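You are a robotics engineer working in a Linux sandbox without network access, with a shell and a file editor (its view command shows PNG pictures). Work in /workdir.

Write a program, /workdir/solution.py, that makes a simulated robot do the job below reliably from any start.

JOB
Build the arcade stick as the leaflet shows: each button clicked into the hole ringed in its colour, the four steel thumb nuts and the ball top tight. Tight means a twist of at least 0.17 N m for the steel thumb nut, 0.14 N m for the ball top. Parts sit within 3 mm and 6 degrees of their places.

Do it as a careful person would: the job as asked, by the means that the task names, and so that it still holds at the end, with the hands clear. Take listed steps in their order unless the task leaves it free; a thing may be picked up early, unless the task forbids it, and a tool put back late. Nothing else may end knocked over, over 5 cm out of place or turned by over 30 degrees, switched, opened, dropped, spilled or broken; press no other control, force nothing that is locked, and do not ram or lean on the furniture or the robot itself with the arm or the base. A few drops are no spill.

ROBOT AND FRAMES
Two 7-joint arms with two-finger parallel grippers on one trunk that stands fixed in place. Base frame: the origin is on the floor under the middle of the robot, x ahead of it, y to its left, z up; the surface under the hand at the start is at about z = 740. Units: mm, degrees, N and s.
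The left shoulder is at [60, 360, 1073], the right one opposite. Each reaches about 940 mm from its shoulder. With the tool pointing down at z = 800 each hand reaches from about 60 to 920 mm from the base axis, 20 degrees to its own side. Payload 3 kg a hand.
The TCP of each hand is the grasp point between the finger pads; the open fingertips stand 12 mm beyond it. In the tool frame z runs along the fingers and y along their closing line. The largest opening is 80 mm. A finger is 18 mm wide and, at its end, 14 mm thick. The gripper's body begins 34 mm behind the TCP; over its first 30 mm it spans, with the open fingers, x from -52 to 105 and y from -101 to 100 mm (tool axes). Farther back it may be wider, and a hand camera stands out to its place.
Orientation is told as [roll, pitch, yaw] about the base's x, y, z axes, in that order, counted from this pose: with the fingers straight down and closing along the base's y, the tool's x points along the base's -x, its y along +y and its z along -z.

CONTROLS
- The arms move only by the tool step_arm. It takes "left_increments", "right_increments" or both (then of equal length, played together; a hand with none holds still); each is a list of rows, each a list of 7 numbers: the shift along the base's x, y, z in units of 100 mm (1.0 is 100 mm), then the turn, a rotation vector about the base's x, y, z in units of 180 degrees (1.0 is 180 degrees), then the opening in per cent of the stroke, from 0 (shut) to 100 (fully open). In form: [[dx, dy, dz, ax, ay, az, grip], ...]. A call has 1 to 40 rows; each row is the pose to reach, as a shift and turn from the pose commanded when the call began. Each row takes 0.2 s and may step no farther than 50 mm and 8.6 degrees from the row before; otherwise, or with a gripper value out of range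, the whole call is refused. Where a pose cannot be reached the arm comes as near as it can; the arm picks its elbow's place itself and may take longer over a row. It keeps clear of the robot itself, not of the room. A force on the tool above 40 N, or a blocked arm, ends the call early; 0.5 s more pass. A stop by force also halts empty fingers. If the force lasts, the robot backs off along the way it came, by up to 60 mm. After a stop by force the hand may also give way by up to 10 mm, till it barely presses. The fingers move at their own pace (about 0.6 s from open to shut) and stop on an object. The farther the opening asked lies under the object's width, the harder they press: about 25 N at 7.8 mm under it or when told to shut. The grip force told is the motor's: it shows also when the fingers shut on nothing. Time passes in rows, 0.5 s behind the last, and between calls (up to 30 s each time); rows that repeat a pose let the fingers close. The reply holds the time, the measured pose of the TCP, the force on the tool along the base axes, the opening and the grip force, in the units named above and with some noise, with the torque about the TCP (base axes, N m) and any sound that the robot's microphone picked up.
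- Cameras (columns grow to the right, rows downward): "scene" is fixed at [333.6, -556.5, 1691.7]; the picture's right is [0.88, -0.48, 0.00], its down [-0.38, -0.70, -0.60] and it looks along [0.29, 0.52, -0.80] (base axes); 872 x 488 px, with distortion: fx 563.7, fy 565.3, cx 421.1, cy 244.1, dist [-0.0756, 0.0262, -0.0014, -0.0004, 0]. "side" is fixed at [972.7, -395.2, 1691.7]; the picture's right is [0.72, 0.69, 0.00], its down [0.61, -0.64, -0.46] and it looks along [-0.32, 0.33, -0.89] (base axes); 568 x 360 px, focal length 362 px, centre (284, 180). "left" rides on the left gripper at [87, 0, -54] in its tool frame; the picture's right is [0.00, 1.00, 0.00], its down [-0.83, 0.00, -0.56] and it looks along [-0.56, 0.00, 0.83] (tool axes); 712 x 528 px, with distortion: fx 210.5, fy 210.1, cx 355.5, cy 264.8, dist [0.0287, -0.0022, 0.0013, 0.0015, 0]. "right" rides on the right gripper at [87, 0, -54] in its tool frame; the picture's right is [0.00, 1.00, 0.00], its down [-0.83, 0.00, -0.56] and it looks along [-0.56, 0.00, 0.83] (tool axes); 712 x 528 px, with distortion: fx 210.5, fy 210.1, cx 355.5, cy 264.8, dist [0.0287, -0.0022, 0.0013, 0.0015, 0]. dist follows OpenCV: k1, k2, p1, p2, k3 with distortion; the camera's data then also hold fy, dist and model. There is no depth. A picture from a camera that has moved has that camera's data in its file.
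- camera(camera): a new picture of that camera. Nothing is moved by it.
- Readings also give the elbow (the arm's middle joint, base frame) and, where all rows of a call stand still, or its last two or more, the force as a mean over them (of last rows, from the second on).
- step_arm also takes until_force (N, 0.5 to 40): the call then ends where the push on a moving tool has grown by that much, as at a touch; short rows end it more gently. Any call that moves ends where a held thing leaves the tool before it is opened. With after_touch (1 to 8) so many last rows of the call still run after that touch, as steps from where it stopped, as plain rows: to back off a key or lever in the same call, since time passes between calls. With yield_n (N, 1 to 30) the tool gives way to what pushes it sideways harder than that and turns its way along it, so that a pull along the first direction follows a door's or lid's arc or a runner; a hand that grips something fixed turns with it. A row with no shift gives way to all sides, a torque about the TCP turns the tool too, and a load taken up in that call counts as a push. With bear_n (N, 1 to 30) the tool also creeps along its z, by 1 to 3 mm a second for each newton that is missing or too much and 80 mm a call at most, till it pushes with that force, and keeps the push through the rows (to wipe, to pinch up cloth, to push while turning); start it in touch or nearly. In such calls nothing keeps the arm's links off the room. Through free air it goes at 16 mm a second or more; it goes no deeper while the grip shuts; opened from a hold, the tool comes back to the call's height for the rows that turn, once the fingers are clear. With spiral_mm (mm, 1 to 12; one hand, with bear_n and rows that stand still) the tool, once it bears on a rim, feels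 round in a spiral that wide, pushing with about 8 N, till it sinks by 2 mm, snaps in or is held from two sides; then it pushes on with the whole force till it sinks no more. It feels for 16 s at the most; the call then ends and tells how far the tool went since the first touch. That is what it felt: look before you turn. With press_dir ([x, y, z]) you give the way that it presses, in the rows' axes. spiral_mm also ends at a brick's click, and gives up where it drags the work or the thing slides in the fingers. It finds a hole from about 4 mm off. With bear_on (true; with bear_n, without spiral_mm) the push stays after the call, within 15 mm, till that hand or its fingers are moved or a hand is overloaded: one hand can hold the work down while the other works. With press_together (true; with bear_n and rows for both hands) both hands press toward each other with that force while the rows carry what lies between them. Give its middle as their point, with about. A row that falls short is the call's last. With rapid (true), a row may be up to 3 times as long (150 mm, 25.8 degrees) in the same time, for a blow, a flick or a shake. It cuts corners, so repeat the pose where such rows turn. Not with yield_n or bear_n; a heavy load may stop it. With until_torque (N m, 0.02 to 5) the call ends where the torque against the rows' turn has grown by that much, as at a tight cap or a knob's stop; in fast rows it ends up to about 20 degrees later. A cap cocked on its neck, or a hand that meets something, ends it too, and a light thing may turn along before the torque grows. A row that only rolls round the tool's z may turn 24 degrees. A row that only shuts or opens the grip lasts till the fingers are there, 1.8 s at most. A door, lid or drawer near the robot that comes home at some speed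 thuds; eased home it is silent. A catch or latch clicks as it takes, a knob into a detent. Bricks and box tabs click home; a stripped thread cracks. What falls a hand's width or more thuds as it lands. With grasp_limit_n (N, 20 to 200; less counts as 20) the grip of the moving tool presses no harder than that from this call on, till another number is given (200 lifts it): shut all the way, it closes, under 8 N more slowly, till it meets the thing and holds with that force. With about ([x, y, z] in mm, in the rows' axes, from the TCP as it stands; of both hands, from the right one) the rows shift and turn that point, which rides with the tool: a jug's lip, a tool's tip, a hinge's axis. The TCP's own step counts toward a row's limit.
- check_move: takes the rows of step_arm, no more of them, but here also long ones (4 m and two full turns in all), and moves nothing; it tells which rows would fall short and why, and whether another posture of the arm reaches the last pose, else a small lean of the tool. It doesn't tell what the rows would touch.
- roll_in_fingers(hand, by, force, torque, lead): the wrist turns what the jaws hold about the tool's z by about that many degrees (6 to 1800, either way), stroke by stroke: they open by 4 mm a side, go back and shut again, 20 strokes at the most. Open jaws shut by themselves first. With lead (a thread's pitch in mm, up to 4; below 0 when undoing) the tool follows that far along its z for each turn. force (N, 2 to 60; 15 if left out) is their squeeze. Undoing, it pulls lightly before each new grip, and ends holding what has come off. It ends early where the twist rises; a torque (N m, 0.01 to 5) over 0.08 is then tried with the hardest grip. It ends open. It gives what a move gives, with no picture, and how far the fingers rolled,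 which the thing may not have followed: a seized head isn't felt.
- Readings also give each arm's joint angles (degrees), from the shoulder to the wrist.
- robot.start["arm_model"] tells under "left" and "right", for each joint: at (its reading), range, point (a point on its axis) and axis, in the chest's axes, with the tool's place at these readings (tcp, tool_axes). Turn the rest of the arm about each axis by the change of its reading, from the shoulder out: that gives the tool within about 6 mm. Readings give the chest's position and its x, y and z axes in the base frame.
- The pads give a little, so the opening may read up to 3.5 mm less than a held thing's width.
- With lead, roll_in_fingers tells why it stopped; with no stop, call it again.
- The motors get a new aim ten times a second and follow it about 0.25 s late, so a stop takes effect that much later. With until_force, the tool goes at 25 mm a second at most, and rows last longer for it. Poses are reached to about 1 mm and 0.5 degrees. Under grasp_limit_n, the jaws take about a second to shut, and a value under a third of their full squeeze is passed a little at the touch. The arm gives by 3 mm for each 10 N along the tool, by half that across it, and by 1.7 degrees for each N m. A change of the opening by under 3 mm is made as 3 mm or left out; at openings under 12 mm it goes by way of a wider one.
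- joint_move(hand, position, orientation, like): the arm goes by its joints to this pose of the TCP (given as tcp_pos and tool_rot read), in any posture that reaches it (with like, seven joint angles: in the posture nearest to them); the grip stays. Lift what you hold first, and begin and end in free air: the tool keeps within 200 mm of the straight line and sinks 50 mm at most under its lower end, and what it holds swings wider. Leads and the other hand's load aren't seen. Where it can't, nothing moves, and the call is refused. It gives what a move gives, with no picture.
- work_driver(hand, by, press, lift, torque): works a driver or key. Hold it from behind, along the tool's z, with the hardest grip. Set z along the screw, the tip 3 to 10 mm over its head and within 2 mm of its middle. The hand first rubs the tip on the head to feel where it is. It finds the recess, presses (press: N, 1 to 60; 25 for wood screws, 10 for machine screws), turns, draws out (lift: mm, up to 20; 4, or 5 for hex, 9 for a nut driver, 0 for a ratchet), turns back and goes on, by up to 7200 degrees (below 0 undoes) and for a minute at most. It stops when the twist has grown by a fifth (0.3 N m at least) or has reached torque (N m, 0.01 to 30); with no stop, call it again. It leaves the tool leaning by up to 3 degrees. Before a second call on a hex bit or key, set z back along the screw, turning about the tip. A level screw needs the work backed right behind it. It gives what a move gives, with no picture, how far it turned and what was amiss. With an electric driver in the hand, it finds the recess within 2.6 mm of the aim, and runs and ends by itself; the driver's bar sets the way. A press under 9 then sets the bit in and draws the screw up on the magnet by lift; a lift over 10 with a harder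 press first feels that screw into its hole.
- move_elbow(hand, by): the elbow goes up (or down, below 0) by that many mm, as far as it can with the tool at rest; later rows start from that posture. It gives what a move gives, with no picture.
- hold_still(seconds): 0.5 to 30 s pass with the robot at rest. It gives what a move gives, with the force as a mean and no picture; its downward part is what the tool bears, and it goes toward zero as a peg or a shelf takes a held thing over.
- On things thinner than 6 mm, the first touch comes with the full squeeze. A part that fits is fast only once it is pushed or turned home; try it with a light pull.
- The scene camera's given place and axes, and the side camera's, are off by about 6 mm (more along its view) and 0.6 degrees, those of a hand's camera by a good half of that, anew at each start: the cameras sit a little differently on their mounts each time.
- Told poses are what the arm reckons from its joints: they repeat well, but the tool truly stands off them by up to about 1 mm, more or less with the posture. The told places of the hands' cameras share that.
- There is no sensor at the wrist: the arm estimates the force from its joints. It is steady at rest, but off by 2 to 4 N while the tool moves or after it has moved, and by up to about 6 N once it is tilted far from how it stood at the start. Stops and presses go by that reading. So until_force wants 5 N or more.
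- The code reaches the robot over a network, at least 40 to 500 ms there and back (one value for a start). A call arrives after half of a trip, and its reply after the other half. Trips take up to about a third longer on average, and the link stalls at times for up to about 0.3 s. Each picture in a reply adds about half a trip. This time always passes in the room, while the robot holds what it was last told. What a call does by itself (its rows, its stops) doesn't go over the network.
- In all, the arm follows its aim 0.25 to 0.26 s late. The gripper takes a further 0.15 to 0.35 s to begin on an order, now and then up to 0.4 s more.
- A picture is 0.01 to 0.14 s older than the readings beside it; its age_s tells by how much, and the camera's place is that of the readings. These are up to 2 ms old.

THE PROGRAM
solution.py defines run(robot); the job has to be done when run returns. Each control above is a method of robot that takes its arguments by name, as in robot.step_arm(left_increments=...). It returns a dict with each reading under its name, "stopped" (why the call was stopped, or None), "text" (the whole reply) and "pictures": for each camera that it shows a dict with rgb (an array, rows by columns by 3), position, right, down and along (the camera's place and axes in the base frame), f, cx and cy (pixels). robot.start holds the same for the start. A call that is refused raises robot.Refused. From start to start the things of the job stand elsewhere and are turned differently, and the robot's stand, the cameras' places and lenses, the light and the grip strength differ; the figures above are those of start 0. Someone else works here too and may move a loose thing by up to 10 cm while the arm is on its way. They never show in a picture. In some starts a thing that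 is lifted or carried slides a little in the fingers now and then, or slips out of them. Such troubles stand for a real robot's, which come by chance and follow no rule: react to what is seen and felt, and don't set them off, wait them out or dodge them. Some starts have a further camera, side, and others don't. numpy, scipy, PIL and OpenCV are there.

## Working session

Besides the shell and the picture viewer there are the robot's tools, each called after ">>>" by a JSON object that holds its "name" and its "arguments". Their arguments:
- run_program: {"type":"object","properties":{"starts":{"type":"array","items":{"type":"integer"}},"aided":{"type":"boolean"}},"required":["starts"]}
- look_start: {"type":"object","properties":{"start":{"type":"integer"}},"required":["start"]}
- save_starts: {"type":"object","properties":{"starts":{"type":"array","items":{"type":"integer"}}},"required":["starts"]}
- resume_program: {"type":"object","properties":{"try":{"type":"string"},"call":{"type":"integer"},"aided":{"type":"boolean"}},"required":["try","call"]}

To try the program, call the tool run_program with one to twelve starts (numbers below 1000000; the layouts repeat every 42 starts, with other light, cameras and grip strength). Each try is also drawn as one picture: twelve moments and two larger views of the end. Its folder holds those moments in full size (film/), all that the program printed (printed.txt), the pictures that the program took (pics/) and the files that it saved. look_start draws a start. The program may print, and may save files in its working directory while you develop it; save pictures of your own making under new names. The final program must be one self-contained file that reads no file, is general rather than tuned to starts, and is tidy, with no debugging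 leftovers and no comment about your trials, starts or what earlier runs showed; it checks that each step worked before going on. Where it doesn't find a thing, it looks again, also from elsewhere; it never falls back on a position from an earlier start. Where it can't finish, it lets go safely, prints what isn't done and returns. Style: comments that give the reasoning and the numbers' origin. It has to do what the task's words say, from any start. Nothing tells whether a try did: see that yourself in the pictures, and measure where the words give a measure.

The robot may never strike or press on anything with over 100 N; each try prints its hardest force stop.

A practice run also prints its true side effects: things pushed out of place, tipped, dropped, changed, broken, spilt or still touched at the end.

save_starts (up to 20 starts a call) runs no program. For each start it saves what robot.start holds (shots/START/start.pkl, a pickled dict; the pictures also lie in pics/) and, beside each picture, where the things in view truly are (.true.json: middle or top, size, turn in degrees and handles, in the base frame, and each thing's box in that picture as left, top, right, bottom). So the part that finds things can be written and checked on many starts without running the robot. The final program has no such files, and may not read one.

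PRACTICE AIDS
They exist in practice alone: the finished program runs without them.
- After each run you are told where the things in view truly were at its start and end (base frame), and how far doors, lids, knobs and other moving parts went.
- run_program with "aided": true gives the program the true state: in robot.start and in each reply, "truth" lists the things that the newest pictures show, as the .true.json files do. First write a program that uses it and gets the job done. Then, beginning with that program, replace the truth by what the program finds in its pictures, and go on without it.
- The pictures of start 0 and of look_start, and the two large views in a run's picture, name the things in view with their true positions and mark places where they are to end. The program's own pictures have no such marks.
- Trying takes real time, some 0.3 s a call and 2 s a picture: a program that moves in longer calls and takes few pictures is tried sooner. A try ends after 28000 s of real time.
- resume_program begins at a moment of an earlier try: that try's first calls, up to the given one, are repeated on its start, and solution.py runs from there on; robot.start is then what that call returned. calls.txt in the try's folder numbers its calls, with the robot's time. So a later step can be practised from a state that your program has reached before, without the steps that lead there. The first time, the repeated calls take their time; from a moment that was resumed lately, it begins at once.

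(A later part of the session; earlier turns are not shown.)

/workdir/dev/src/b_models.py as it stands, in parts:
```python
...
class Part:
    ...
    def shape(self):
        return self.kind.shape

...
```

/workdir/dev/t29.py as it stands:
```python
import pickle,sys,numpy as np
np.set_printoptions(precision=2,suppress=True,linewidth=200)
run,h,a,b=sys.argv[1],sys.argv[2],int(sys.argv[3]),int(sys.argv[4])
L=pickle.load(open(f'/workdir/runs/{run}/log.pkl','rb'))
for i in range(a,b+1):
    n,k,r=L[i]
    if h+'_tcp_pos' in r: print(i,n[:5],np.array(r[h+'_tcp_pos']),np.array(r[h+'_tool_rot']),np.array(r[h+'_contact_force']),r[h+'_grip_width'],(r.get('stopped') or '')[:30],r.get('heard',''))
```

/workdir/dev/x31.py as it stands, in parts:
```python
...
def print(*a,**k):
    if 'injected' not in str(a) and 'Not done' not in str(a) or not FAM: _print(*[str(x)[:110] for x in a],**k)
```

View /workdir/pics/m.png

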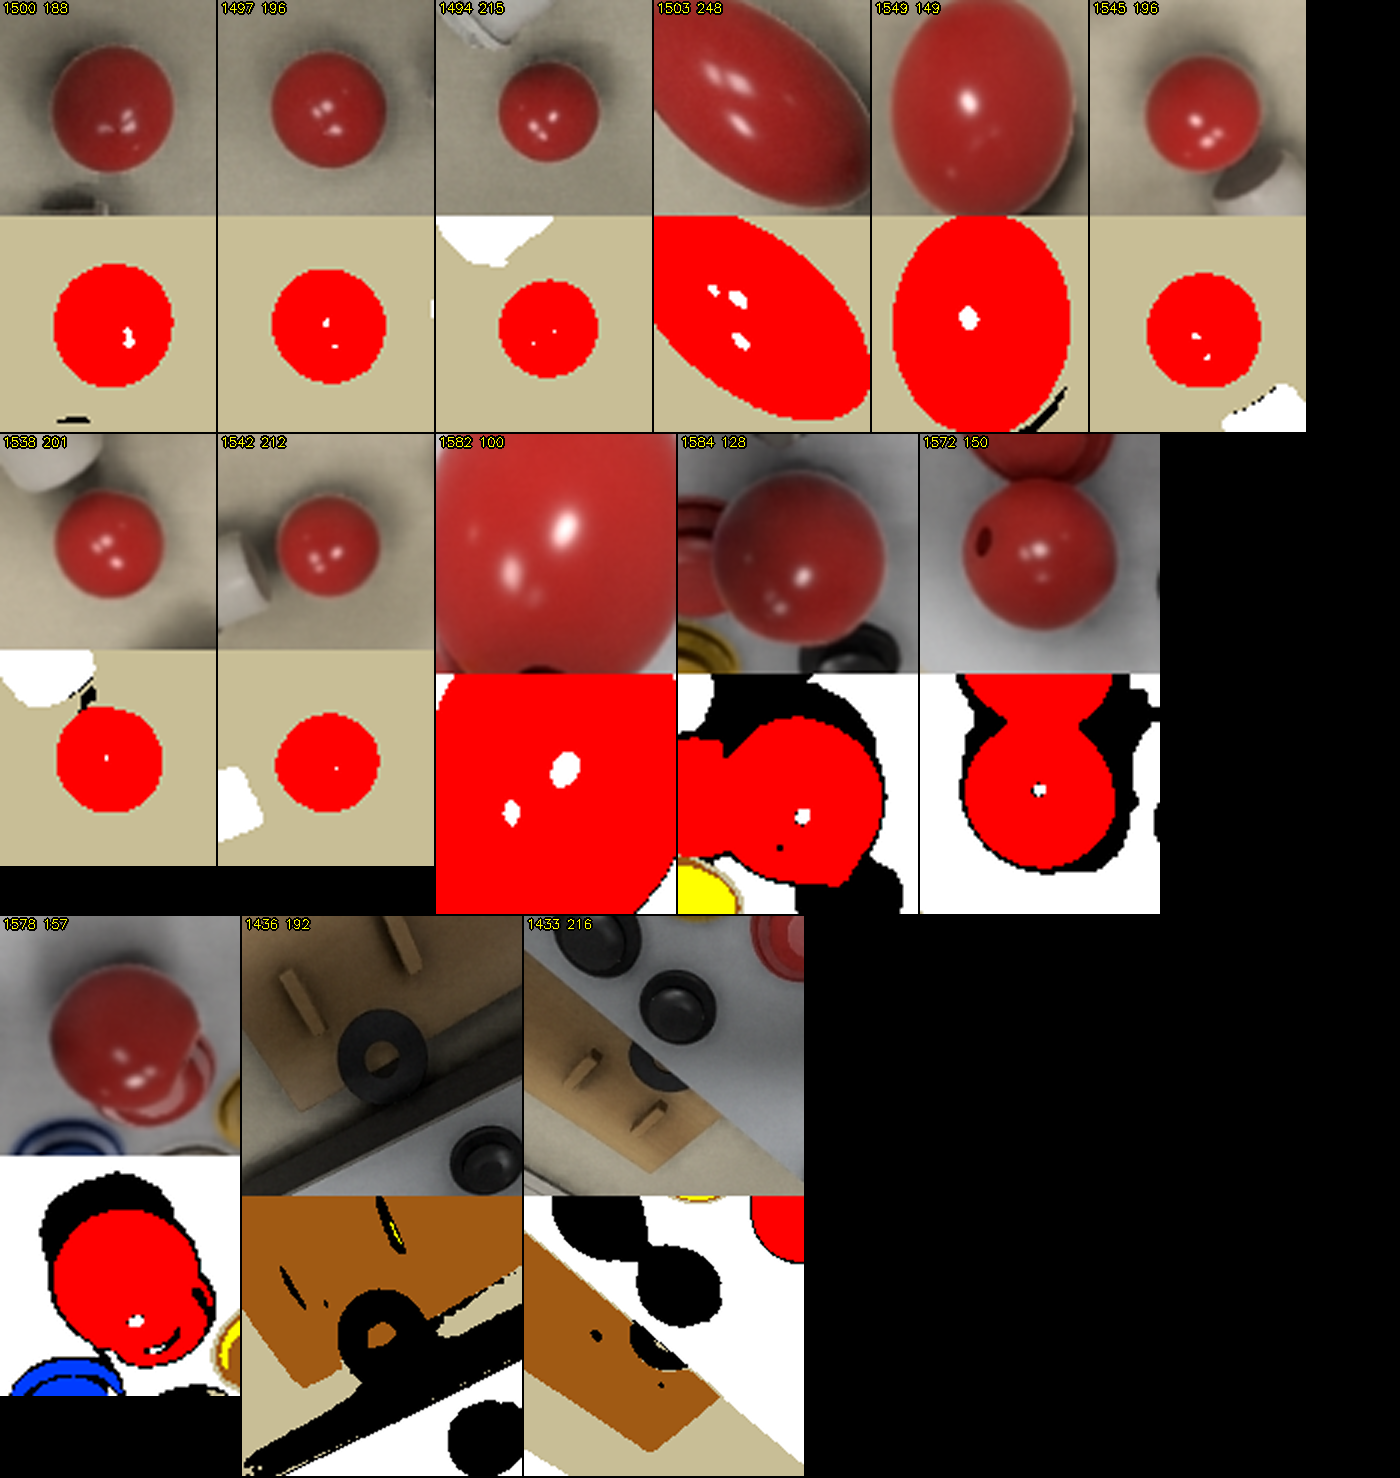

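```bash
cd /workdir/dev; ls ../runs/058_start1010/film | tail -4; python3 t29.py 058_start1010 left 1978 1992 | cut -c1-120; python3 - <<'E'
import cv2
im=cv2.imread('/workdir/runs/058_start1010/film.png'); h=im.shape[0]; print(im.shape); cv2.imwrite('/workdir/pics/m.png',cv2.resize(im[int(h*0.6):],None,fx=0.75,fy=0.75,interpolation=cv2.INTER_AREA))
E
```

```text
08_2823s.png
09_3318s.png
10_3902s.png
11_4462s.png
1978 step_ [585.5 178.  840.1] [ -0.6  -0.8 -59.9] [0.6 2.1 0.2] 36.8  
1979 step_ [525.8 114.2 828.4] [  1.3  -0.6 -67.2] [-0.7  2.9  4.7] 34.9 stopped in row 8 (left hand):  
1980 step_ [525.5 114.3 827.7] [  2.4  -0.7 -67. ] [-0.1  1.9  4.9] 34.9 stopped in row 3 (left hand):  
1981 step_ [524.5 113.5 827.2] [  3.7  -1.  -66.7] [0.5 2.  3.9] 34.9 stopped in row 3 (left hand):  
1982 step_ [524.  112.7 826.3] [  5.   -0.7 -66.3] [-1.2  3.5  6.2] 34.9 stopped in row 3 (left hand):  
1983 step_ [523.6 112.3 825.8] [  6.1  -0.7 -66.1] [0.1 1.5 4.5] 34.9 stopped in row 3 (left hand):  
1984 step_ [476.3 228.4 824.7] [  6.3  -3.8 -50.7] [ 1.6 -4.9  4.6] 79.7 stopped in row 9 (left hand):  
1985 step_ [478.3 227.9 819.9] [  6.7  -4.1 -50.5] [0.5 0.7 2.3] 80.0 stopped in row 2 (left hand):  
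1986 step_ [478.4 223.8 818.6] [  7.9  -4.6 -50.1] [0.9 0.  1.8] 80.0 stopped in row 3 (left hand):  
1987 step_ [462.1 181.8 800.2] [  7.4  -3.2 -55.7] [1.3 1.9 0.1] 80.0 stopped in row 6 (left hand):  
1988 step_ [460.2 175.1 800.2] [  8.   -2.9 -56.3] [0.9 0.5 1. ] 80.0 stopped in row 4 (left hand):  
1989 step_ [458.4 169.1 799.9] [  8.4  -2.5 -56.5] [-0.1  0.6  0.8] 80.0 stopped in row 4 (left hand):  
1990 step_ [456.  163.3 799.7] [  8.5  -2.3 -57.1] [ 1.   0.1 -0.4] 80.0 stopped in row 4 (left hand):  
1991 step_ [370.3 -54.3 804.5] [  2.5   0.  -86.4] [0.  2.  0.6] 80.0 stopped in row 14 (left hand): pop
1992 step_ [365.4  28.  800.7] [  2.6  -2.  -76.3] [ 1.7 -0.1  1.1] 80.0 stopped in row 7 (left hand):  
(1000, 1280, 3)
```

View /workdir/pics/m.png

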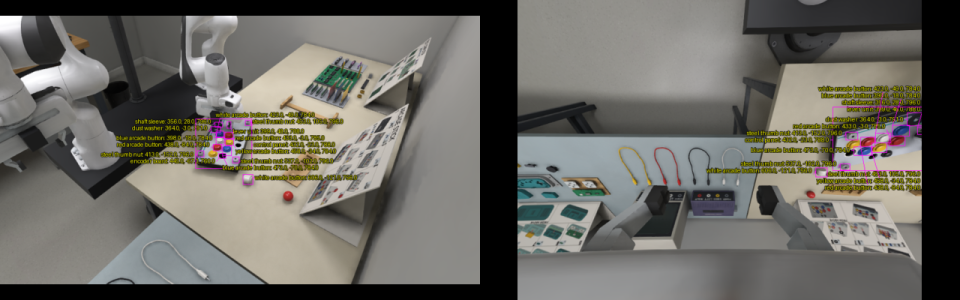

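```bash
cd /workdir/dev; wc -l src/*; cat src/a_geometry.py src/b_models.py
```

```text
   230 src/a_geometry.py
   151 src/b_models.py
   193 src/c_vision.py
   367 src/d_find.py
   188 src/e_arm.py
   222 src/f_plan.py
   345 src/g_bench.py
   266 src/h_job.py
  1962 total
"""Builds the arcade stick in the leaflet's order, with the two hand cameras as its eyes.

Every part is a small solid model that is fitted to the edges in the pictures. A grasp is
chosen by reach and by clearance from all known things; the held part and its place are then
measured in one picture, and the part is set in by touch. Units: mm, degrees, N, N m.
"""
import collections
import copy
import dataclasses
import functools
import itertools
import math

import cv2
import numpy as np
from scipy.ndimage import maximum_filter1d
from scipy.optimize import linear_sum_assignment
from scipy.spatial.transform import Rotation

TABLE_Z = 740.0
UP = np.array([0.0, 0.0, 1.0])


# ---------------------------------------------------------------- poses (4 x 4 matrices)

def shift(x, y, z):
    pose = np.eye(4)
    pose[:3, 3] = x, y, z
    return pose


def turn(x, y, z):
    """The pose that turns by this rotation vector."""
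    pose = np.eye(4)
    pose[:3, :3] = cv2.Rodrigues(np.radians([float(x), float(y), float(z)]))[0]
    return pose


def upright(x, y, z, yaw=0.0):
    return shift(x, y, z) @ turn(0, 0, yaw)


def inverse(pose):
    return np.linalg.inv(pose)


def carry(pose, points):
    return np.asarray(points, float) @ pose[:3, :3].T + pose[:3, 3]


def yaw_of(pose):
    return math.degrees(math.atan2(pose[1, 0] - pose[0, 1], pose[0, 0] + pose[1, 1]))


def tilt_of(pose):
    return math.degrees(math.acos(np.clip(pose[2, 2], -1, 1)))


def rotvec_of(pose):
    return Rotation.from_matrix(pose[:3, :3]).as_rotvec(degrees=True)


def wrap(angle, period=360.0):
    return (angle + period / 2) % period - period / 2


def gap(a, b):
    """The level distance between two poses."""
    return float(np.linalg.norm(a[:2, 3] - b[:2, 3]))


def unit(vectors):
    return vectors / np.maximum(np.linalg.norm(vectors, axis=-1, keepdims=True), 1e-9)


# ---------------------------------------------------------------- solid models
# A curve is a pair of arrays: points on it, and its directions there.

def circle(x, y, z, radius):
    angles = np.linspace(0, 2 * np.pi, int(np.clip(2.6 * radius, 12, 36)), endpoint=False)
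    cos, sin = np.cos(angles), np.sin(angles)
    return (np.stack([x + radius * cos, y + radius * sin, z + 0 * cos], 1),
            np.stack([-sin, cos, 0 * cos], 1))


def line(start, end):
    start, end = np.array(start, float), np.array(end, float)
    count = int(np.clip(1.2 * math.sqrt(np.linalg.norm(end - start)), 1, 20))
    share = np.linspace(0.05, 0.95, 2 * count + 1)[1::2, None]
    return start + share * (end - start), np.tile(unit(end - start), (count, 1))


def join(curves):
    return tuple(np.concatenate(arrays) for arrays in zip(*curves))


def rectangle(x0, x1, y0, y1, z):
    corners = [(x0, y0, z), (x1, y0, z), (x1, y1, z), (x0, y1, z)]
    return join(line(corners[k - 1], corners[k]) for k in range(4))


def span(low, high, step):
    return np.linspace(low, high, int(math.ceil((high - low) / step)) + 1)


def grid(*axes):
    return np.stack(np.meshgrid(*axes, indexing="ij"), -1).reshape(-1, len(axes))


def slab(start, way, low, high):
    """The stretch of the rays start + t * way that lies between low and high."""
    way = np.where(np.abs(way) < 1e-9, 1e-9, way)
    first, second = (low - start) / way, (high - start) / way
    return np.minimum(first, second), np.maximum(first, second)


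class Box:
    def __init__(self, x0, x1, y0, y1, z0, z1):
        self.low = np.array([min(x0, x1), min(y0, y1), min(z0, z1)], float)
        self.high = np.array([max(x0, x1), max(y0, y1), max(z0, z1)], float)
        self.corners = grid(*zip(self.low, self.high))

    def edges(self, eye):
        """Its silhouette: the edges at which a face toward the eye meets one that is turned away."""
        facing = np.where(self.corners == self.low, eye < self.low, eye > self.high)
        return join(line(a, b) for (a, faces), (b, _) in itertools.combinations(zip(self.corners, facing), 2)
                    if np.count_nonzero(a != b) == 1 and np.count_nonzero(faces[a == b]) == 1)

    def hides(self, points, eye, grow):
        enter, leave = slab(points, eye - points, self.low - grow, self.high + grow)
        return np.maximum(enter.max(1), 0) < np.minimum(leave.min(1), 1)

    def filling(self, step):
        return grid(*(span(low, high, step) for low, high in zip(self.low, self.high)))

    def distance(self, points):
        beyond = np.maximum(self.low - points, points - self.high)
        return np.linalg.norm(np.maximum(beyond, 0), axis=1) + np.minimum(beyond.max(1), 0)


class Cylinder:
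    """An upright cylinder; its radius may be smaller by taper at the bottom."""

    def __init__(self, radius, z0, z1, x=0.0, y=0.0, taper=0.0):
        self.radius, self.foot, self.z0, self.z1 = radius, radius - taper, z0, z1
        self.axis = np.array([x, y], float)

    def edges(self, eye):
        curves = [circle(*self.axis, self.z0, self.foot), circle(*self.axis, self.z1, self.radius)]
        way = eye[:2] - self.axis
        if np.linalg.norm(way) > 1.2 * self.radius:
            aside = math.acos(self.radius / np.linalg.norm(way))
            for angle in math.atan2(way[1], way[0]) + np.array([-aside, aside]):
                out = np.array([math.cos(angle), math.sin(angle)])
                curves.append(line((*self.axis + self.foot * out, self.z0), (*self.axis + self.radius * out, self.z1)))
        return join(curves)

    def hides(self, points, eye, grow):
        way, off = eye - points, points[:, :2] - self.axis
        enter, leave = slab(points[:, 2], way[:, 2], self.z0 - grow, self.z1 + grow)
        enter, leave = np.maximum(enter, 0), np.minimum(leave, 1)
        nearest = -(off * way[:, :2]).sum(1) / np.maximum((way[:, :2] ** 2).sum(1), 1e-9)
        miss = np.linalg.norm(off + np.clip(nearest, enter, leave)[:, None] * way[:, :2], axis=1)
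        return (enter < leave) & (miss < self.foot + grow)

    def filling(self, step):
        rings = [circle(*self.axis, z, radius)[0] for z in span(self.z0, self.z1, step)
                 for radius in span(0, np.interp(z, (self.z0, self.z1), (self.foot, self.radius)), step)[1:]]
        return np.concatenate(rings)


class Sphere:
    def __init__(self, radius, z):
        self.radius, self.middle = radius, np.array([0.0, 0.0, z])

    def edges(self, eye):
        way = eye - self.middle
        along, share = unit(way), self.radius / np.linalg.norm(way)
        across = unit(np.cross(along, [1.0, 0.0, 0.0] if abs(along[0]) < 0.7 else [0.0, 1.0, 0.0]))
        axes = np.array([across, np.cross(along, across), along])
        points, ways = circle(0, 0, self.radius * share, self.radius * math.sqrt(1 - share ** 2))
        return self.middle + points @ axes, ways @ axes

    def hides(self, points, eye, grow):
        way, off = eye - points, points - self.middle
        nearest = np.clip(-(off * way).sum(1) / (way ** 2).sum(1), 0, 1)
        return np.linalg.norm(off + nearest[:, None] * way, axis=1) < self.radius + grow

    def filling(self, step):
        heights = span(-self.radius, self.radius, step)
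        return np.concatenate([circle(0, 0, self.middle[2] + z, math.sqrt(self.radius ** 2 - z ** 2))[0]
                               for z in heights])


class Shape:
    """Solids, which hide things and are kept clear of, and the curves that pictures show of them:
    the marks, and the edges of those solids that are drawn (all, unless told otherwise)."""

    def __init__(self, solids, marks=(), drawn=None):
        self.solids, self.marks = list(solids), list(marks)
        self.drawn = self.solids if drawn is None else drawn

    def hides(self, points, eye, grow):
        hidden = np.zeros(len(points), bool)
        for solid in self.solids:
            hidden |= solid.hides(points, eye, grow)
        return hidden

    def outline(self, eye):
        """The curves that an eye at this point of the shape's own frame sees."""
        curves = self.marks + [solid.edges(eye) for solid in self.drawn]
        points, ways = join(curves)
        seen = ~self.hides(points, eye, -0.15)
        return points[seen], ways[seen]

    def cloud(self):
        """Points all through the solids, close enough that no finger fits between them."""
        return np.concatenate([solid.filling(4.0) for solid in self.solids])

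    def steady(self):
        """The tilt from which it surely falls back on its foot: 3/4 of that at which it tips over."""
        foot = self.cloud[self.cloud[:, 2] < self.cloud[:, 2].min() + 0.1]
        return max(1.0, 0.75 * math.degrees(math.atan2(foot[:, :2].max(0).min(), self.cloud[:, 2].mean())))

    def laid(self, turned):
        """The pose in which it is turned so, with its middle over the origin and its lowest point at z = 0."""
        cloud = carry(turned, self.cloud)
        return shift(*-cloud[:, :2].mean(0), -cloud[:, 2].min()) @ turned


# ---------------------------------------------------------------- the parts
# Sizes measured on the kit. Each frame has its origin under the part's middle, z up.

STUDS = [(x, y) for x in (-112, 112) for y in (-67, 67)]
LEVER_HOLE = (-76, -4)
BIG_HOLES = [(-18, 8), (-18, -30), (20, 20), (20, -18), (58, 20), (58, -18), (96, 14), (96, -24)]
SMALL_HOLES = [(-8, 58), (26, 58)]
RIM_Z = 46.0          # top of the case's walls, on which the panel lies
PANEL_TOP = 4.0
STUD_TOP = 58.5
PITCH = 1.0           # of the studs' threads and the lever's
SHAFT_TOP = 81.0      # tip of the lever's thread over its own foot
WASHER_PEG = (-66, 0, 22)       # its top, on the tray


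def case_shape():
    walls = [Box(-125, 125, side * 77, side * 80, 0, RIM_Z) for side in (-1, 1)]
    walls += [Box(side * 122, side * 125, -80, 80, 0, RIM_Z) for side in (-1, 1)]
    posts = [Box(x / 112 * 102, x / 112 * 122, y / 67 * 57, y / 67 * 77, 0, RIM_Z) for x, y in STUDS]
    studs = [Cylinder(3, RIM_Z, STUD_TOP, x, y) for x, y in STUDS]
    marks = [rectangle(-125, 125, -80, 80, RIM_Z), rectangle(4, 86, -24, 14, 6.4)]     # rim, grey plate
    marks += [circle(x, -5, 14.3, 5) for x in (12, 78)]           # the board's standoffs
    return Shape(walls + posts + studs + [Box(-122, 122, -77, 77, 0, 6)], marks, drawn=studs)


def panel_shape():
    marks = [circle(x, y, PANEL_TOP, 18) for x, y in BIG_HOLES]     # the coloured rings
    marks += [circle(x, y, PANEL_TOP, 11.8) for x, y in SMALL_HOLES + [LEVER_HOLE]]
    marks += [circle(x, y, PANEL_TOP, 3.5) for x, y in STUDS]
    marks.append(rectangle(-142, 142, -80, 80, PANEL_TOP))
    return Shape([Box(-142, 142, -80, 80, 0, PANEL_TOP)], marks, drawn=[])


def button_shape(body, flange, plunger):
    """Body, flange and plunger, with their rounded rims where pictures show them; the top is at 30."""
    return Shape([Cylinder(body, 0.9, 22.6, taper=1.5), Cylinder(flange, 22.6, 24), Cylinder(plunger, 24, 29)])


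def tray_shape():
    """The wooden tray, with pegs for the washer and the sleeve and two rails for the board."""
    props = [Cylinder(5, 6, 22, -66), Cylinder(3.3, 6, 21, -22), Box(22, 27, -12, 12, 6, 15), Box(64, 69, -12, 12, 6, 15)]
    return Shape([Box(-95, 95, -35, 35, 0, 6)] + props, [rectangle(-95, 95, -35, 35, 6)], drawn=props)


def board_shape():
    """The circuit board with its USB socket and its long connector."""
    solids = [Box(-40, 40, -18, 18, 0, 1.7), Box(10, 22, 2, 17, 1.7, 11.7), Box(-22, 22, -16, -9, 1.7, 10.7)]
    return Shape(solids, [circle(-33, 0, 1.7, 1.9), circle(33, 0, 1.7, 2.9)], drawn=solids[:1])


def lever_shape():
    """A box of switches between two plates, the collar, the shaft and its thread."""
    solids = [Box(-28, 28, -28, 28, 0, 25.5), Cylinder(10.5, 25.5, 33), Cylinder(4.5, 33, 73), Cylinder(3, 73, SHAFT_TOP)]
    return Shape(solids, [rectangle(-28, 28, -28, 28, z) for z in (0, 3, 25.5)], drawn=solids[2:])


TABLE, RED, YELLOW, BLUE, DARK, PALE, WOOD, UNSEEN = range(8)       # kinds of colour in a picture


@dataclasses.dataclass(eq=False)
class Kind:
    name: str
    count: int
    shape: Shape
    colours: tuple      # what its pixels look like; the first is the commonest
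    size: tuple         # length and width seen from above; no width for a round thing
    levels: tuple       # heights over its foot that its body fills
    feet: tuple = (0,)  # heights over the table at which it may be found
    tilts: tuple = (0,)     # in which it may come to rest after a fall


def button_kind(name, colour):
    levels = (25,) if colour == PALE else (10, 23)      # a white one's sides take on the table's tint
    return Kind(name + " button", 2, button_shape(14.6, 16.5, 12.2), (colour,), (31, 0), levels, tilts=(0, 81, 180))


CASE = Kind("case", 1, case_shape(), (DARK, PALE), (250, 160), (4, 44))
PANEL = Kind("panel", 1, panel_shape(), (PALE, DARK), (284, 160), (4,), feet=(26, 0))
TRAY = Kind("tray", 1, tray_shape(), (WOOD, DARK, BLUE), (190, 70), (6,))
BOARD = Kind("board", 1, board_shape(), (BLUE, PALE, DARK), (80, 36), (2,), feet=(2, 9, 16))
LEVER = Kind("lever", 1, lever_shape(), (PALE, DARK), (56, 56), (10, 25), tilts=(0, 90, 115, 130))
NUT = Kind("thumb nut", 4, Shape([Cylinder(8, 0, 3.5), Cylinder(11, 3.5, 12.7)], [circle(0, 0, 12.7, 2.8)]),
           (PALE, DARK), (22, 0), (7, 12), tilts=(0, 90, 180))
SLEEVE = Kind("sleeve", 1, Shape([Cylinder(6.6, 0, 34.8)], [circle(0, 0, 34.8, 4.7)]), (DARK,), (13.5, 0), (10, 30),
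              feet=(0, 6), tilts=(0, 90))
WASHER = Kind("washer", 1, Shape([Cylinder(19, 0, 2)], [circle(0, 0, 2, 7.3)]), (DARK,), (38, 0), (2,), feet=(16, 6, 0))
BALL = Kind("ball top", 1, Shape([Sphere(16.85, 16)]), (RED,), (34, 0), (16,))
SMALL_BUTTON = Kind("black button", 2, button_shape(11.6, 13.5, 9.4), (DARK,), (25, 0), (10, 23), tilts=(0, 81, 180))
BUTTONS = {colour: button_kind(name, colour)
           for name, colour in (("red", RED), ("yellow", YELLOW), ("blue", BLUE), ("white", PALE))}
LEAFLET = Kind("leaflet", 1, Shape([Box(-150, 150, -210, 210, -2, 0)], [rectangle(-150, 150, -210, 210, 0)], drawn=[]),
               (PALE,), (310, 420), (0,))
PANEL_REST = Kind("panel's rest", 1, Shape([Box(-142, 142, -80, 80, -4, 0)]), (DARK,), (0, 0), (0,))
KINDS = [CASE, PANEL, TRAY, BOARD, LEVER, *BUTTONS.values(), SMALL_BUTTON, BALL, NUT, SLEEVE, WASHER]
FLOORS = {CASE: 6.0, PANEL: PANEL_TOP, TRAY: 6.0}       # level faces on which other things may lie


@dataclasses.dataclass(eq=False)
class Part:
    kind: Kind
    pose: np.ndarray
    score: float = 1.0

    @property
    def shape(self):
        return self.kind.shape

    @property
    def middle(self):
        return carry(self.pose, self.shape.cloud.mean(0))

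    def covers(self, point):
        """Whether a point lies over or under it."""
        (x, y, _), (length, width) = np.abs(carry(inverse(self.pose), point)), self.kind.size
        return (x < length / 2 and y < width / 2) if width else math.hypot(x, y) < length / 2 + 3


def floor_under(parts, x, y):
    return max((part.pose[2, 3] + FLOORS[part.kind] for part in parts
                if part.kind in FLOORS and part.covers((x, y, TABLE_Z))), default=TABLE_Z)


# ---------------------------------------------------------------- the gripper, in the tool's frame

TIP = 12.0      # the fingertips stand this far beyond the TCP


@functools.lru_cache(maxsize=64)
def finger_boxes(opening):
    """Each finger is 14 thick at its pad and flares to 26 on its way up to the body."""
    half = opening / 2
    return [Box(-9, 9, side * (half + inner), side * (half + outer), z0, z1) for side in (-1, 1)
            for inner, outer, z0, z1 in ((0, 14.3, -5.2, TIP), (6, 19, -11, -5.2), (10, 23, -17, -11), (12, 26.3, -36, -17))]


def finger_shape(opening):
    """What hides things from the hand's camera, which sees a pad end 9.6 beyond the TCP."""
    boxes = copy.deepcopy(finger_boxes(opening))
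    for box in boxes:
        box.high[2] = min(box.high[2], 9.6)
    return Shape(boxes + [Box(-60, 33, -102, 102, -120, -37)])


def pad_shape(opening):
    """The dark pads' clearest edges: toward the finger, at the tip and at the far upper corner."""
    edges = [((8.4, 1.5, 9.6), (8.4, 8, 9.6)), ((8.4, 9.4, -4), (8.4, 9.4, 8.5)),
             ((-7.5, 8, -5.8), (7.5, 8, -5.8)), ((-8.4, 1.5, -5.8), (-8.4, 7.5, -5.8))]
    ends = np.array(edges) + [0, opening / 2, 0]
    return Shape([], [line(*pair * [1, side, 1]) for pair in ends for side in (-1, 1)])
```

```bash
cd /workdir/dev; cat src/e_arm.py src/f_plan.py
```

```text
# ---------------------------------------------------------------- the arms

class Trouble(Exception):
    """Something did not work out; the text says what was seen or felt."""


class Missing(Trouble):
    """A part is nowhere to be found; another try would not help."""


DOWN = np.diag([-1.0, 1.0, -1.0, 1.0])      # the tool's axes when it points down with yaw 0
REACH = 714.0       # from the shoulder to the wrist, 2 mm short of a stretched arm
LOST = "the held thing left the tool"
YAW_PLAY = 152.0    # the last joint turns 164 degrees either way from its middle


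def tool_pose(aim):
    """An aim is x, y, z, the lean about the base's x and y, and a yaw that counts whole turns."""
    return shift(*aim[:3]) @ turn(aim[3], aim[4], 0) @ turn(0, 0, aim[5]) @ DOWN


def raised(pose, height):
    return shift(0, 0, height) @ pose


def at_height(pose, z):
    return raised(pose, z - pose[2, 3])


class Arm:
    def __init__(self, robot, name):
        self.robot, self.name, self.reply = robot, name, robot.start
        self.side = 1 if name == "left" else -1
        self.shoulder = np.array(robot.start["chest position"]) + [60, 360 * self.side, 0]
        self.aim, self.opening = self.aim_for(self.told()), float(self.read("grip_width"))
        self.mount = self.told_mount = inverse(self.told()) @ camera_pose(robot.start["pictures"][name])
        self.table_tint = None
        self.held = None        # the part in the fingers, with its pose in the tool's frame
        self.held_width = 0.0
        self.heard = ""         # the sounds since this was last cleared

    def read(self, key):
        return np.array(self.reply[f"{self.name}_{key}"], float)

    def told(self):
        pose = shift(*self.read("tcp_pos"))
        pose[:3, :3] = Rotation.from_euler("xyz", self.read("tool_rot"), degrees=True).as_matrix()
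        return pose @ DOWN

    @property
    def pose(self):
        return tool_pose(self.aim)

    def stretch(self, pose):
        """How far the wrist is from the shoulder: it lies 207 behind the TCP and 88 off the tool's axis."""
        x, y, z = (self.shoulder - pose[:3, 3]) @ pose[:3, :3]
        return math.hypot(math.hypot(x, y) - 88, z + 207)

    def twist(self, pose):
        """About how far the last joint is from the middle of its range. The forearm is taken to
        come from the shoulder's side, and to slope down the more the elbow is bent."""
        x, y, _ = (self.shoulder + UP * 2 * max(0, REACH - self.stretch(pose)) - pose[:3, 3]) @ pose[:3, :3]
        return wrap(math.degrees(math.atan2(y, x)) + 45 * self.side)

    def aim_for(self, pose):
        level, (x, y, _) = pose @ DOWN, pose[:3, 3] - self.shoulder
        lean = unit(np.array([-level[1, 2], level[0, 2]])) * tilt_of(level)
        wound = math.degrees(math.atan2(y, x)) - 45 * self.side + self.twist(pose)
        return np.array([*pose[:3, 3], *lean, wound + wrap(yaw_of(level) - wound)])

    def overreach(self, pose):
        """Below 0 where the arm should get there, and stays clear of where the other one is parked."""
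        return max(self.stretch(pose) - REACH, abs(self.twist(pose)) - YAW_PLAY - 8, -250 - pose[1, 3] * self.side)

    def can_follow(self, poses):
        """Asks the robot, which knows its joints' ends, whether a whole way is in reach."""
        aims = self.rows_to(poses, 40)
        steps = self.steps([(aim, self.opening) for aim in aims[::-1][::1 + len(aims) // 40][::-1]])
        return "every row is in reach" in self.robot.check_move(**steps)["text"]

    def drawn_in(self, pose, reach):
        """The pose, moved back along x until the arm stretches no farther than this."""
        while self.stretch(pose) > reach and pose[0, 3] > 300:
            pose = shift(-4, 0, 0) @ pose
        return pose

    def steps(self, rows):
        back = inverse(self.pose)
        steps = [[*(aim[:3] - self.aim[:3]) / 100, *rotvec_of(tool_pose(aim) @ back) / 180, opening / 0.8]
                 for aim, opening in rows]
        return {self.name + "_increments": np.array(steps).tolist()}

    def order(self, control, **arguments):
        try:
            self.reply = getattr(self.robot, control)(**arguments)
        except self.robot.Refused as refusal:
            raise Trouble(f"the robot refused: {refusal}") from refusal
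        self.heard += f" {self.reply.get('heard', '')}"

    def play(self, rows, **guards):
        """Plays (aim, opening) rows. Gives why they were cut short, or None."""
        for first in range(0, len(rows), 40):
            batch = rows[first:first + 40]
            self.order("step_arm", **self.steps(batch), **guards)
            self.aim, self.opening = batch[-1]
            why = self.reply["stopped"] or ("out of reach" if "out of reach" in self.reply["text"] else "")
            if why:
                self.aim = self.aim_for(self.told())
            if self.held and (LOST in why or self.read("grip_width") < self.held_width / 2):
                name, self.held = self.held.kind.name, None
                raise Trouble(f"the {name} has slipped out of the fingers")
            if why:
                return why
        return None

    def rows_to(self, poses, pace, start=None):
        """Rows of at most pace mm and 8.4 degrees."""
        rows, start = [], self.aim if start is None else start
        for end in map(self.aim_for, poses):
            way = end - start
            count = math.ceil(max(np.linalg.norm(way[:3]) / pace, (np.linalg.norm(way[3:5]) + abs(way[5])) / 8.4))
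            rows += [start + way * (k + 1) / count for k in range(count)]
            start = end
        return rows or [start]

    def move(self, *poses, opening=None, pace=40.0, rest=0):
        """Goes through free air by these poses, and stands still for rest rows."""
        aims = self.rows_to(poses, pace)
        why = self.play([(aim, self.opening if opening is None else opening) for aim in aims + aims[-1:] * rest])
        if why and LOST in why and len(poses) == 1:     # told late, of a part that was let go on purpose
            self.move(*poses, opening=opening, pace=pace, rest=rest)
        elif why:
            raise Trouble(f"the {self.name} arm was stopped on its way: {why}")

    def lift_elbow(self):
        """Near the shoulder the elbow swings aside and stays there, till a joint runs out of range."""
        if 45 < abs(self.read("joint angles")[2]) < 110:
            self.order("move_elbow", hand=self.name, by=200)

    def is_wound_up(self):
        """Passing its upright, the upper arm may go half round between the first and the third joint."""
        return max(np.abs(self.read("joint angles")[[0, 2]])) > 100

    def unwind(self):
        """Takes the posture nearest to the first one; the hand swings wide, so it needs free air."""
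        self.order("joint_move", hand=self.name, position=self.read("tcp_pos").tolist(),
                   orientation=self.read("tool_rot").tolist(), like=list(self.robot.start[f"{self.name}_joint angles"]))
        self.aim = self.aim_for(self.told())

    def settle(self, pose):
        """Goes to a pose and makes up for the last tenths of a millimetre, which friction leaves."""
        self.move(pose, pace=10, rest=1)
        if gap(self.told(), pose) > 0.25:
            self.aim[:2] = self.told()[:2, 3]
            self.move(pose, rest=1)

    def touch(self, pose, force=6.0, pace=1.0):
        """Goes toward a pose till it meets something. Gives how much of the way is left.

        The joints' friction alone sometimes stops it, so a stop counts only when it comes again.
        """
        before = math.inf
        while True:
            why = self.play([(aim, self.opening) for aim in self.rows_to([pose], pace)], until_force=force)
            left = float((pose[:3, 3] - self.told()[:3, 3]) @ pose[:3, 2])
            if not why or left < 1 or left > before - 0.7:
                return left
            before = left

    def grip(self, opening, **limit):
        """Moves the fingers alone, and gives the opening that they come to."""
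        self.play([(self.aim, opening)] * 4, **limit)
        return float(self.read("grip_width"))

    def feels_twist(self, twist):
        """Has the robot turn what is between the fingers. Gives whether that took this twist."""
        self.order("roll_in_fingers", hand=self.name, by=60, torque=twist, lead=PITCH, force=25)
        self.aim, self.opening = self.aim_for(self.told()), float(self.read("grip_width"))
        return "the twist at the wrist rose" in (self.reply["stopped"] or "")

    def look(self):
        picture = self.robot.camera(camera=self.name)["pictures"][self.name]
        tool = camera_pose(picture) @ inverse(self.told_mount)
        view = View(picture, tool, self.mount, float(self.read("grip_width")), self.table_tint)
        self.table_tint = view.table_tint
        return view


# ---------------------------------------------------------------- choosing grasps

ANY_YAW = tuple(range(0, 360, 15))
SOME_LEAN = tuple(range(-20, 21, 5))


@dataclasses.dataclass
class Grip:
    """A way to hold a part that lets it be set in."""
    place: tuple            # the TCP in the part's frame
    width: float            # what the shut fingers read
    opening: float          # the opening to go down with, and to let go
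    yaws: tuple = ANY_YAW
    leans: tuple = (0,)     # about the closing line, for reach or room

    def hold(self, yaw, lean):
        """The tool in the part's frame. It leans about a point 5 mm up the pads, and rises
        where a finger's corner would come down on what lies under the part."""
        x, y, z = self.place
        angle, floor = math.radians(abs(lean)), min(z - TIP, 3)
        pivot = max(z - TIP + 5, floor + 5 * math.cos(angle) + 9 * math.sin(angle))
        return upright(x, y, pivot, yaw) @ turn(0, lean, 0) @ shift(0, 0, TIP - 5) @ DOWN


GRIPS = {
    # The board is too thin for a sure hold, so it is taken by its long connector: at the ends, or at the sides.
    BOARD: [Grip((0, -14.5, 15), 43.2, 54, (90, 270), SOME_LEAN), Grip((-5, -12.5, 15), 6.3, 18, (0, 180), SOME_LEAN)],
    LEVER: [Grip((0, 0, 62), 8.8, 26, leans=SOME_LEAN)],
    # The web between two holes at the panel's middle: off its rest, or off the table.
    PANEL: [Grip((0.85, -5.25, z), 20, 32, (58, 238)) for z in (4, 12.6)],
    NUT: [Grip((0, 0, 13.2), 21.3, 32)],
    # Held by its plunger, a button is pushed home by the fingertips on its flange.
    SMALL_BUTTON: [Grip((0, 0, 37), 18, 25)],
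    **{kind: [Grip((0, 0, 37), 23.2, 30)] for kind in BUTTONS.values()},
    SLEEVE: [Grip((0, 0, 32), 12.8, 24, leans=SOME_LEAN)],
    WASHER: [Grip((0, 0, 9), 36.4, 48, leans=SOME_LEAN), Grip((0, 0, 12), 36.4, 48)],   # off its peg, or off the table
    BALL: [Grip((0, 0, 19.7), 31.9, 44)],
}

# The gripper's rounded body in four steps, the block on its back, the camera in two, and the wrist.
HAND = [Box(-15, 15, -93, 93, -100, -34), Box(-18, 18, -102, 102, -100, -38), Box(-24, 24, -104, 104, -100, -48),
        Box(-32, 32, -104, 104, -100, -64), Box(-53, 0, -21, 21, -100, -45), Box(74, 98, -16, 16, -100, -49),
        Box(0, 106, -16, 16, -130, -58), Box(-80, 80, -80, 80, -300, -100)]
LEAST_ROOM = 2.0        # twice the usual error of a found part
MOST_DROP = 4.0         # a part may be let go this far over the table, where the fingertips reach below it
BARRED = 100.0          # a cost that no usable grasp comes near


def skyline(parts):
    """The highest point of these parts over every 2 mm cell: all that a hand from above can meet."""
    points = np.concatenate([carry(part.pose, part.shape.cloud) for part in parts])
    points = points[np.argsort(-points[:, 2])]
    return points[np.unique(np.round(points[:, :2] / 2) @ [1, 10000], return_index=True)[1]]


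def corners(tool, boxes):
    return carry(tool, np.concatenate([box.corners for box in boxes]))


def lowest(tool, boxes):
    return corners(tool, boxes)[:, 2].min()


def alike(pose, other):
    return gap(pose, other) < 25 and np.linalg.norm(rotvec_of(inverse(other) @ pose)) < 25


def room(tool, opening, obstacles):
    """The least gap between the gripper and the table or obstacles, up to 25 mm.

    The fingertips may come right down to what lies under them. The body is given 3 mm extra,
    since the things that it passes over are known less well.
    """
    fingers, local = finger_boxes(opening), carry(inverse(tool), obstacles)
    local = local[(local[:, 2] < TIP + 0.3) & (np.abs(local[:, :2]).max(1) < 131)]
    near = local[(np.abs(local[:, 0]) < 34) & (np.abs(local[:, 1]) < opening / 2 + 52)]
    high = local[local[:, 2] < -6]
    return min(*(box.distance(near).min(initial=25) for box in fingers),
               *(box.distance(high).min(initial=28) - 3 for box in HAND),
               lowest(tool, HAND) - TABLE_Z, 10 * (lowest(tool, fingers) - TABLE_Z + 0.5))


def pinch(cloud, tool):
    """What the fingers get hold of when they shut on a cloud of points with the tool about here.

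    Gives the tool centred on it, the width, and a flaw that is 0 for a square hold at the
    pads' middle and 3 or more where the thing might squirt out or be missed.
    """
    local = carry(inverse(tool), cloud)
    swept = local[(np.abs(local[:, 0]) < 10.5) & (local[:, 2] > -6.5) & (local[:, 2] < TIP + 1)]
    sure = swept[(np.abs(swept[:, 0]) < 7.5) & (swept[:, 2] > -3.5) & (swept[:, 2] < TIP - 2.5)]
    if len(sure) < 2 or np.ptp(sure[:, 1]) < 5:
        return tool, 0.0, math.inf
    low, high = sure[:, 1].min(), sure[:, 1].max()
    sides = [sure[np.abs(sure[:, 1] - face) < 1][:, ::2] for face in (low, high)]       # where each pad touches
    askew = np.linalg.norm(sides[0][:, None] - sides[1], axis=2).min() / (high - low)
    astray = max(np.linalg.norm(side.mean(0) - [0, 3]) for side in sides)
    flaw = 8 * askew + (np.ptp(swept[:, 1]) - (high - low)) + (astray / 5) ** 2
    return tool @ shift(0, (low + high) / 2, 0), high - low, flaw


# Which way is up in the tool's frame, for the leans and rolls with which a part may be put down.
UPS = np.array([turn(roll, 0, 0)[:3, :3] @ turn(0, lean, 0)[:3, :3] @ -UP
                for lean in range(-60, 61, 5) for roll in range(-20, 21, 5)])


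def best_lie(shape, hold, opening):
    """How a part that is held so is best laid on the plane z = 0, and at what cost. It should
    stand, or fall on its foot when let go; where the hand can't turn that far, it comes nearer to that."""
    ups = np.vstack([UP, UPS @ hold[:3, :3].T])
    floor = (shape.cloud @ ups.T).min(0)
    body, tips = ((corners(hold, boxes) @ ups.T).min(0) - floor for boxes in (HAND, finger_boxes(opening)))
    tilts, slants = (np.degrees(np.arccos(np.clip(ups @ axis, -1, 1))) for axis in (UP, -hold[:3, 2]))
    costs = (np.where(tilts < shape.steady, 5 * tilts / shape.steady, 10 + tilts / 10) + slants / 20
             + np.maximum(-tips, 0) / 2 + BARRED * ((tips < -MOST_DROP) | (body < 6)))
    best = costs.argmin()
    return shape.laid(turn(*unit(np.cross(ups[best], UP)) * tilts[best])), costs[best]


@dataclasses.dataclass
class Grasp:
    cost: float
    arm: Arm
    part: Part
    hold: np.ndarray        # the tool in the part's frame
    width: float
    opening: float
    mounts: bool            # a Grip; other grasps only take the part to a better spot
    lie: np.ndarray         # how the part is put down, in the frame of its place
    target: np.ndarray = None

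    @property
    def tool(self):
        return self.part.pose @ self.hold

    @property
    def standoff(self):
        """How far back along its z the tool has the fingertips 10 mm clear of the part."""
        local = carry(inverse(self.hold), self.part.shape.cloud)
        return TIP + 10 - local[np.abs(local[:, 0]) < 15, 2].min()


class Planner:
    """Rates ways to take a part by reach and room. shunned: tool poses at which a grasp has failed."""

    def __init__(self, arms, part, others, shunned, way_out=np.eye(4)):
        self.arms, self.part, self.shunned, self.way_out = arms, part, shunned, way_out
        self.obstacles, self.known = skyline(others), {}
        self.nearby = self.obstacles[np.linalg.norm(self.obstacles - part.pose[:3, 3], axis=1) < 220]

    def cost(self, arm, tool, opening, obstacles):
        """Under BARRED where the pose will do; beyond that it still tells how much is amiss."""
        amiss = arm.overreach(tool)
        if amiss > 12:
            return math.inf
        space, stretch, twist = room(tool, opening, obstacles), arm.stretch(tool), abs(arm.twist(tool))
        amiss = max(amiss, 0) + max(LEAST_ROOM - space, 0)
        return (10 / max(space, LEAST_ROOM) + max(0, stretch - 660) / 30 + 0.3 * (twist / YAW_PLAY) ** 4
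                + max(0, twist - 135) / 10 + (BARRED + amiss) * (amiss > 0))

    def rated(self, arm, hold, width, opening, extra, lie=None):
        tool = self.part.pose @ hold
        cost = self.cost(arm, tool, opening, self.nearby) + extra + 3 * sum(alike(tool, bad) for bad in self.shunned)
        if cost < BARRED and gap(self.way_out, np.eye(4)) > 0:
            cost += self.cost(arm, self.way_out @ tool, width + 2, self.nearby)
        return Grasp(cost, arm, self.part, hold, width, opening, lie is None, np.eye(4) if lie is None else lie)

    def grips(self):
        for (rank, grip), arm in itertools.product(enumerate(GRIPS[self.part.kind]), self.arms):
            for yaw, lean in itertools.product(grip.yaws, grip.leans):
                yield self.rated(arm, grip.hold(yaw, lean), grip.width, grip.opening, rank + abs(lean) / 6)

    def pinches(self):
        """Any hold will do to set a part aside. Holds are drawn at random, and the best are varied.

        A hold is the pads' middle, and the hand's yaw, its lean about the closing line and its roll.
        """
        chance, cloud = np.random.default_rng(len(self.shunned)), carry(self.part.pose, self.part.shape.cloud)
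        back, tried = inverse(self.part.pose), []

        def rate(draw):
            tool = upright(*draw[:4]) @ turn(0, draw[4], 0) @ turn(draw[5], 0, 0) @ shift(0, 0, 3) @ DOWN
            arms = [arm for arm in self.arms if arm.overreach(tool) < 30]
            tool, width, flaw = pinch(cloud, tool) if arms else (tool, 0, math.inf)
            if flaw < 8 and width < 68:
                lie, extra = best_lie(self.part.shape, back @ tool, round(width + 9))
                extra += (flaw + BARRED * (flaw > 3) + abs(draw[4]) / 20 + abs(draw[5]) / 6
                          + np.linalg.norm(tool[:2, 3] - cloud[:, :2].mean(0)) / 25)
                tried.extend((self.rated(arm, back @ tool, width - 0.8, round(width + 9), extra, lie), draw) for arm in arms)

        for _ in range(5000):
            rate(np.array([*chance.choice(cloud) + chance.normal(0, 2, 3), chance.uniform(0, 360),
                           chance.uniform(-50, 55), chance.normal(0, 12)]))
        for scale in (1, 1, 0.7, 0.7, 0.4, 0.4):
            for _, draw in sorted(tried, key=lambda pair: pair[0].cost)[:40] * 6:
                rate(draw + scale * chance.normal(0, [2, 2, 1.5, 6, 5, 4]))
        return [grasp for grasp, _ in tried]

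    def errands(self, grasps, places):
        """The best of these grasps, each with the two targets that suit its arm best."""
        for grasp in sorted(grasps, key=lambda grasp: grasp.cost)[:80]:
            # A part that is set aside has to end otherwise than it lay, or nothing is gained.
            targets = [target for target in (place @ grasp.lie for place in places)
                       if grasp.cost < BARRED and (grasp.mounts or not alike(target, self.part.pose))]
            for more, k in sorted((self.end_cost(grasp, target @ grasp.hold), k) for k, target in enumerate(targets))[:2]:
                if more < BARRED:
                    yield dataclasses.replace(grasp, cost=grasp.cost + more, target=targets[k])

    def end_cost(self, grasp, tool):
        drop = min(MOST_DROP, max(0, TABLE_Z - lowest(tool, finger_boxes(grasp.opening))))
        key = grasp.arm.name, grasp.opening, (np.round(tool, 2) + 0.0).tobytes()
            self.known[key] = self.cost(grasp.arm, raised(tool, drop), grasp.opening, self.obstacles) + drop / 2

    def has_way(self, grasp):
        """Whether the hand also has room on its way down to the part, up with it and down to the target."""
        ways = [grasp.tool @ shift(0, 0, -grasp.standoff * share) for share in (0.5, 1)]
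        ways += [raised(end, z) for end in (ways[1], self.way_out @ grasp.tool, grasp.target @ grasp.hold) for z in (12, 25, 50)]
        return all(room(tool, grasp.opening, self.obstacles) >= LEAST_ROOM for tool in ways)
```

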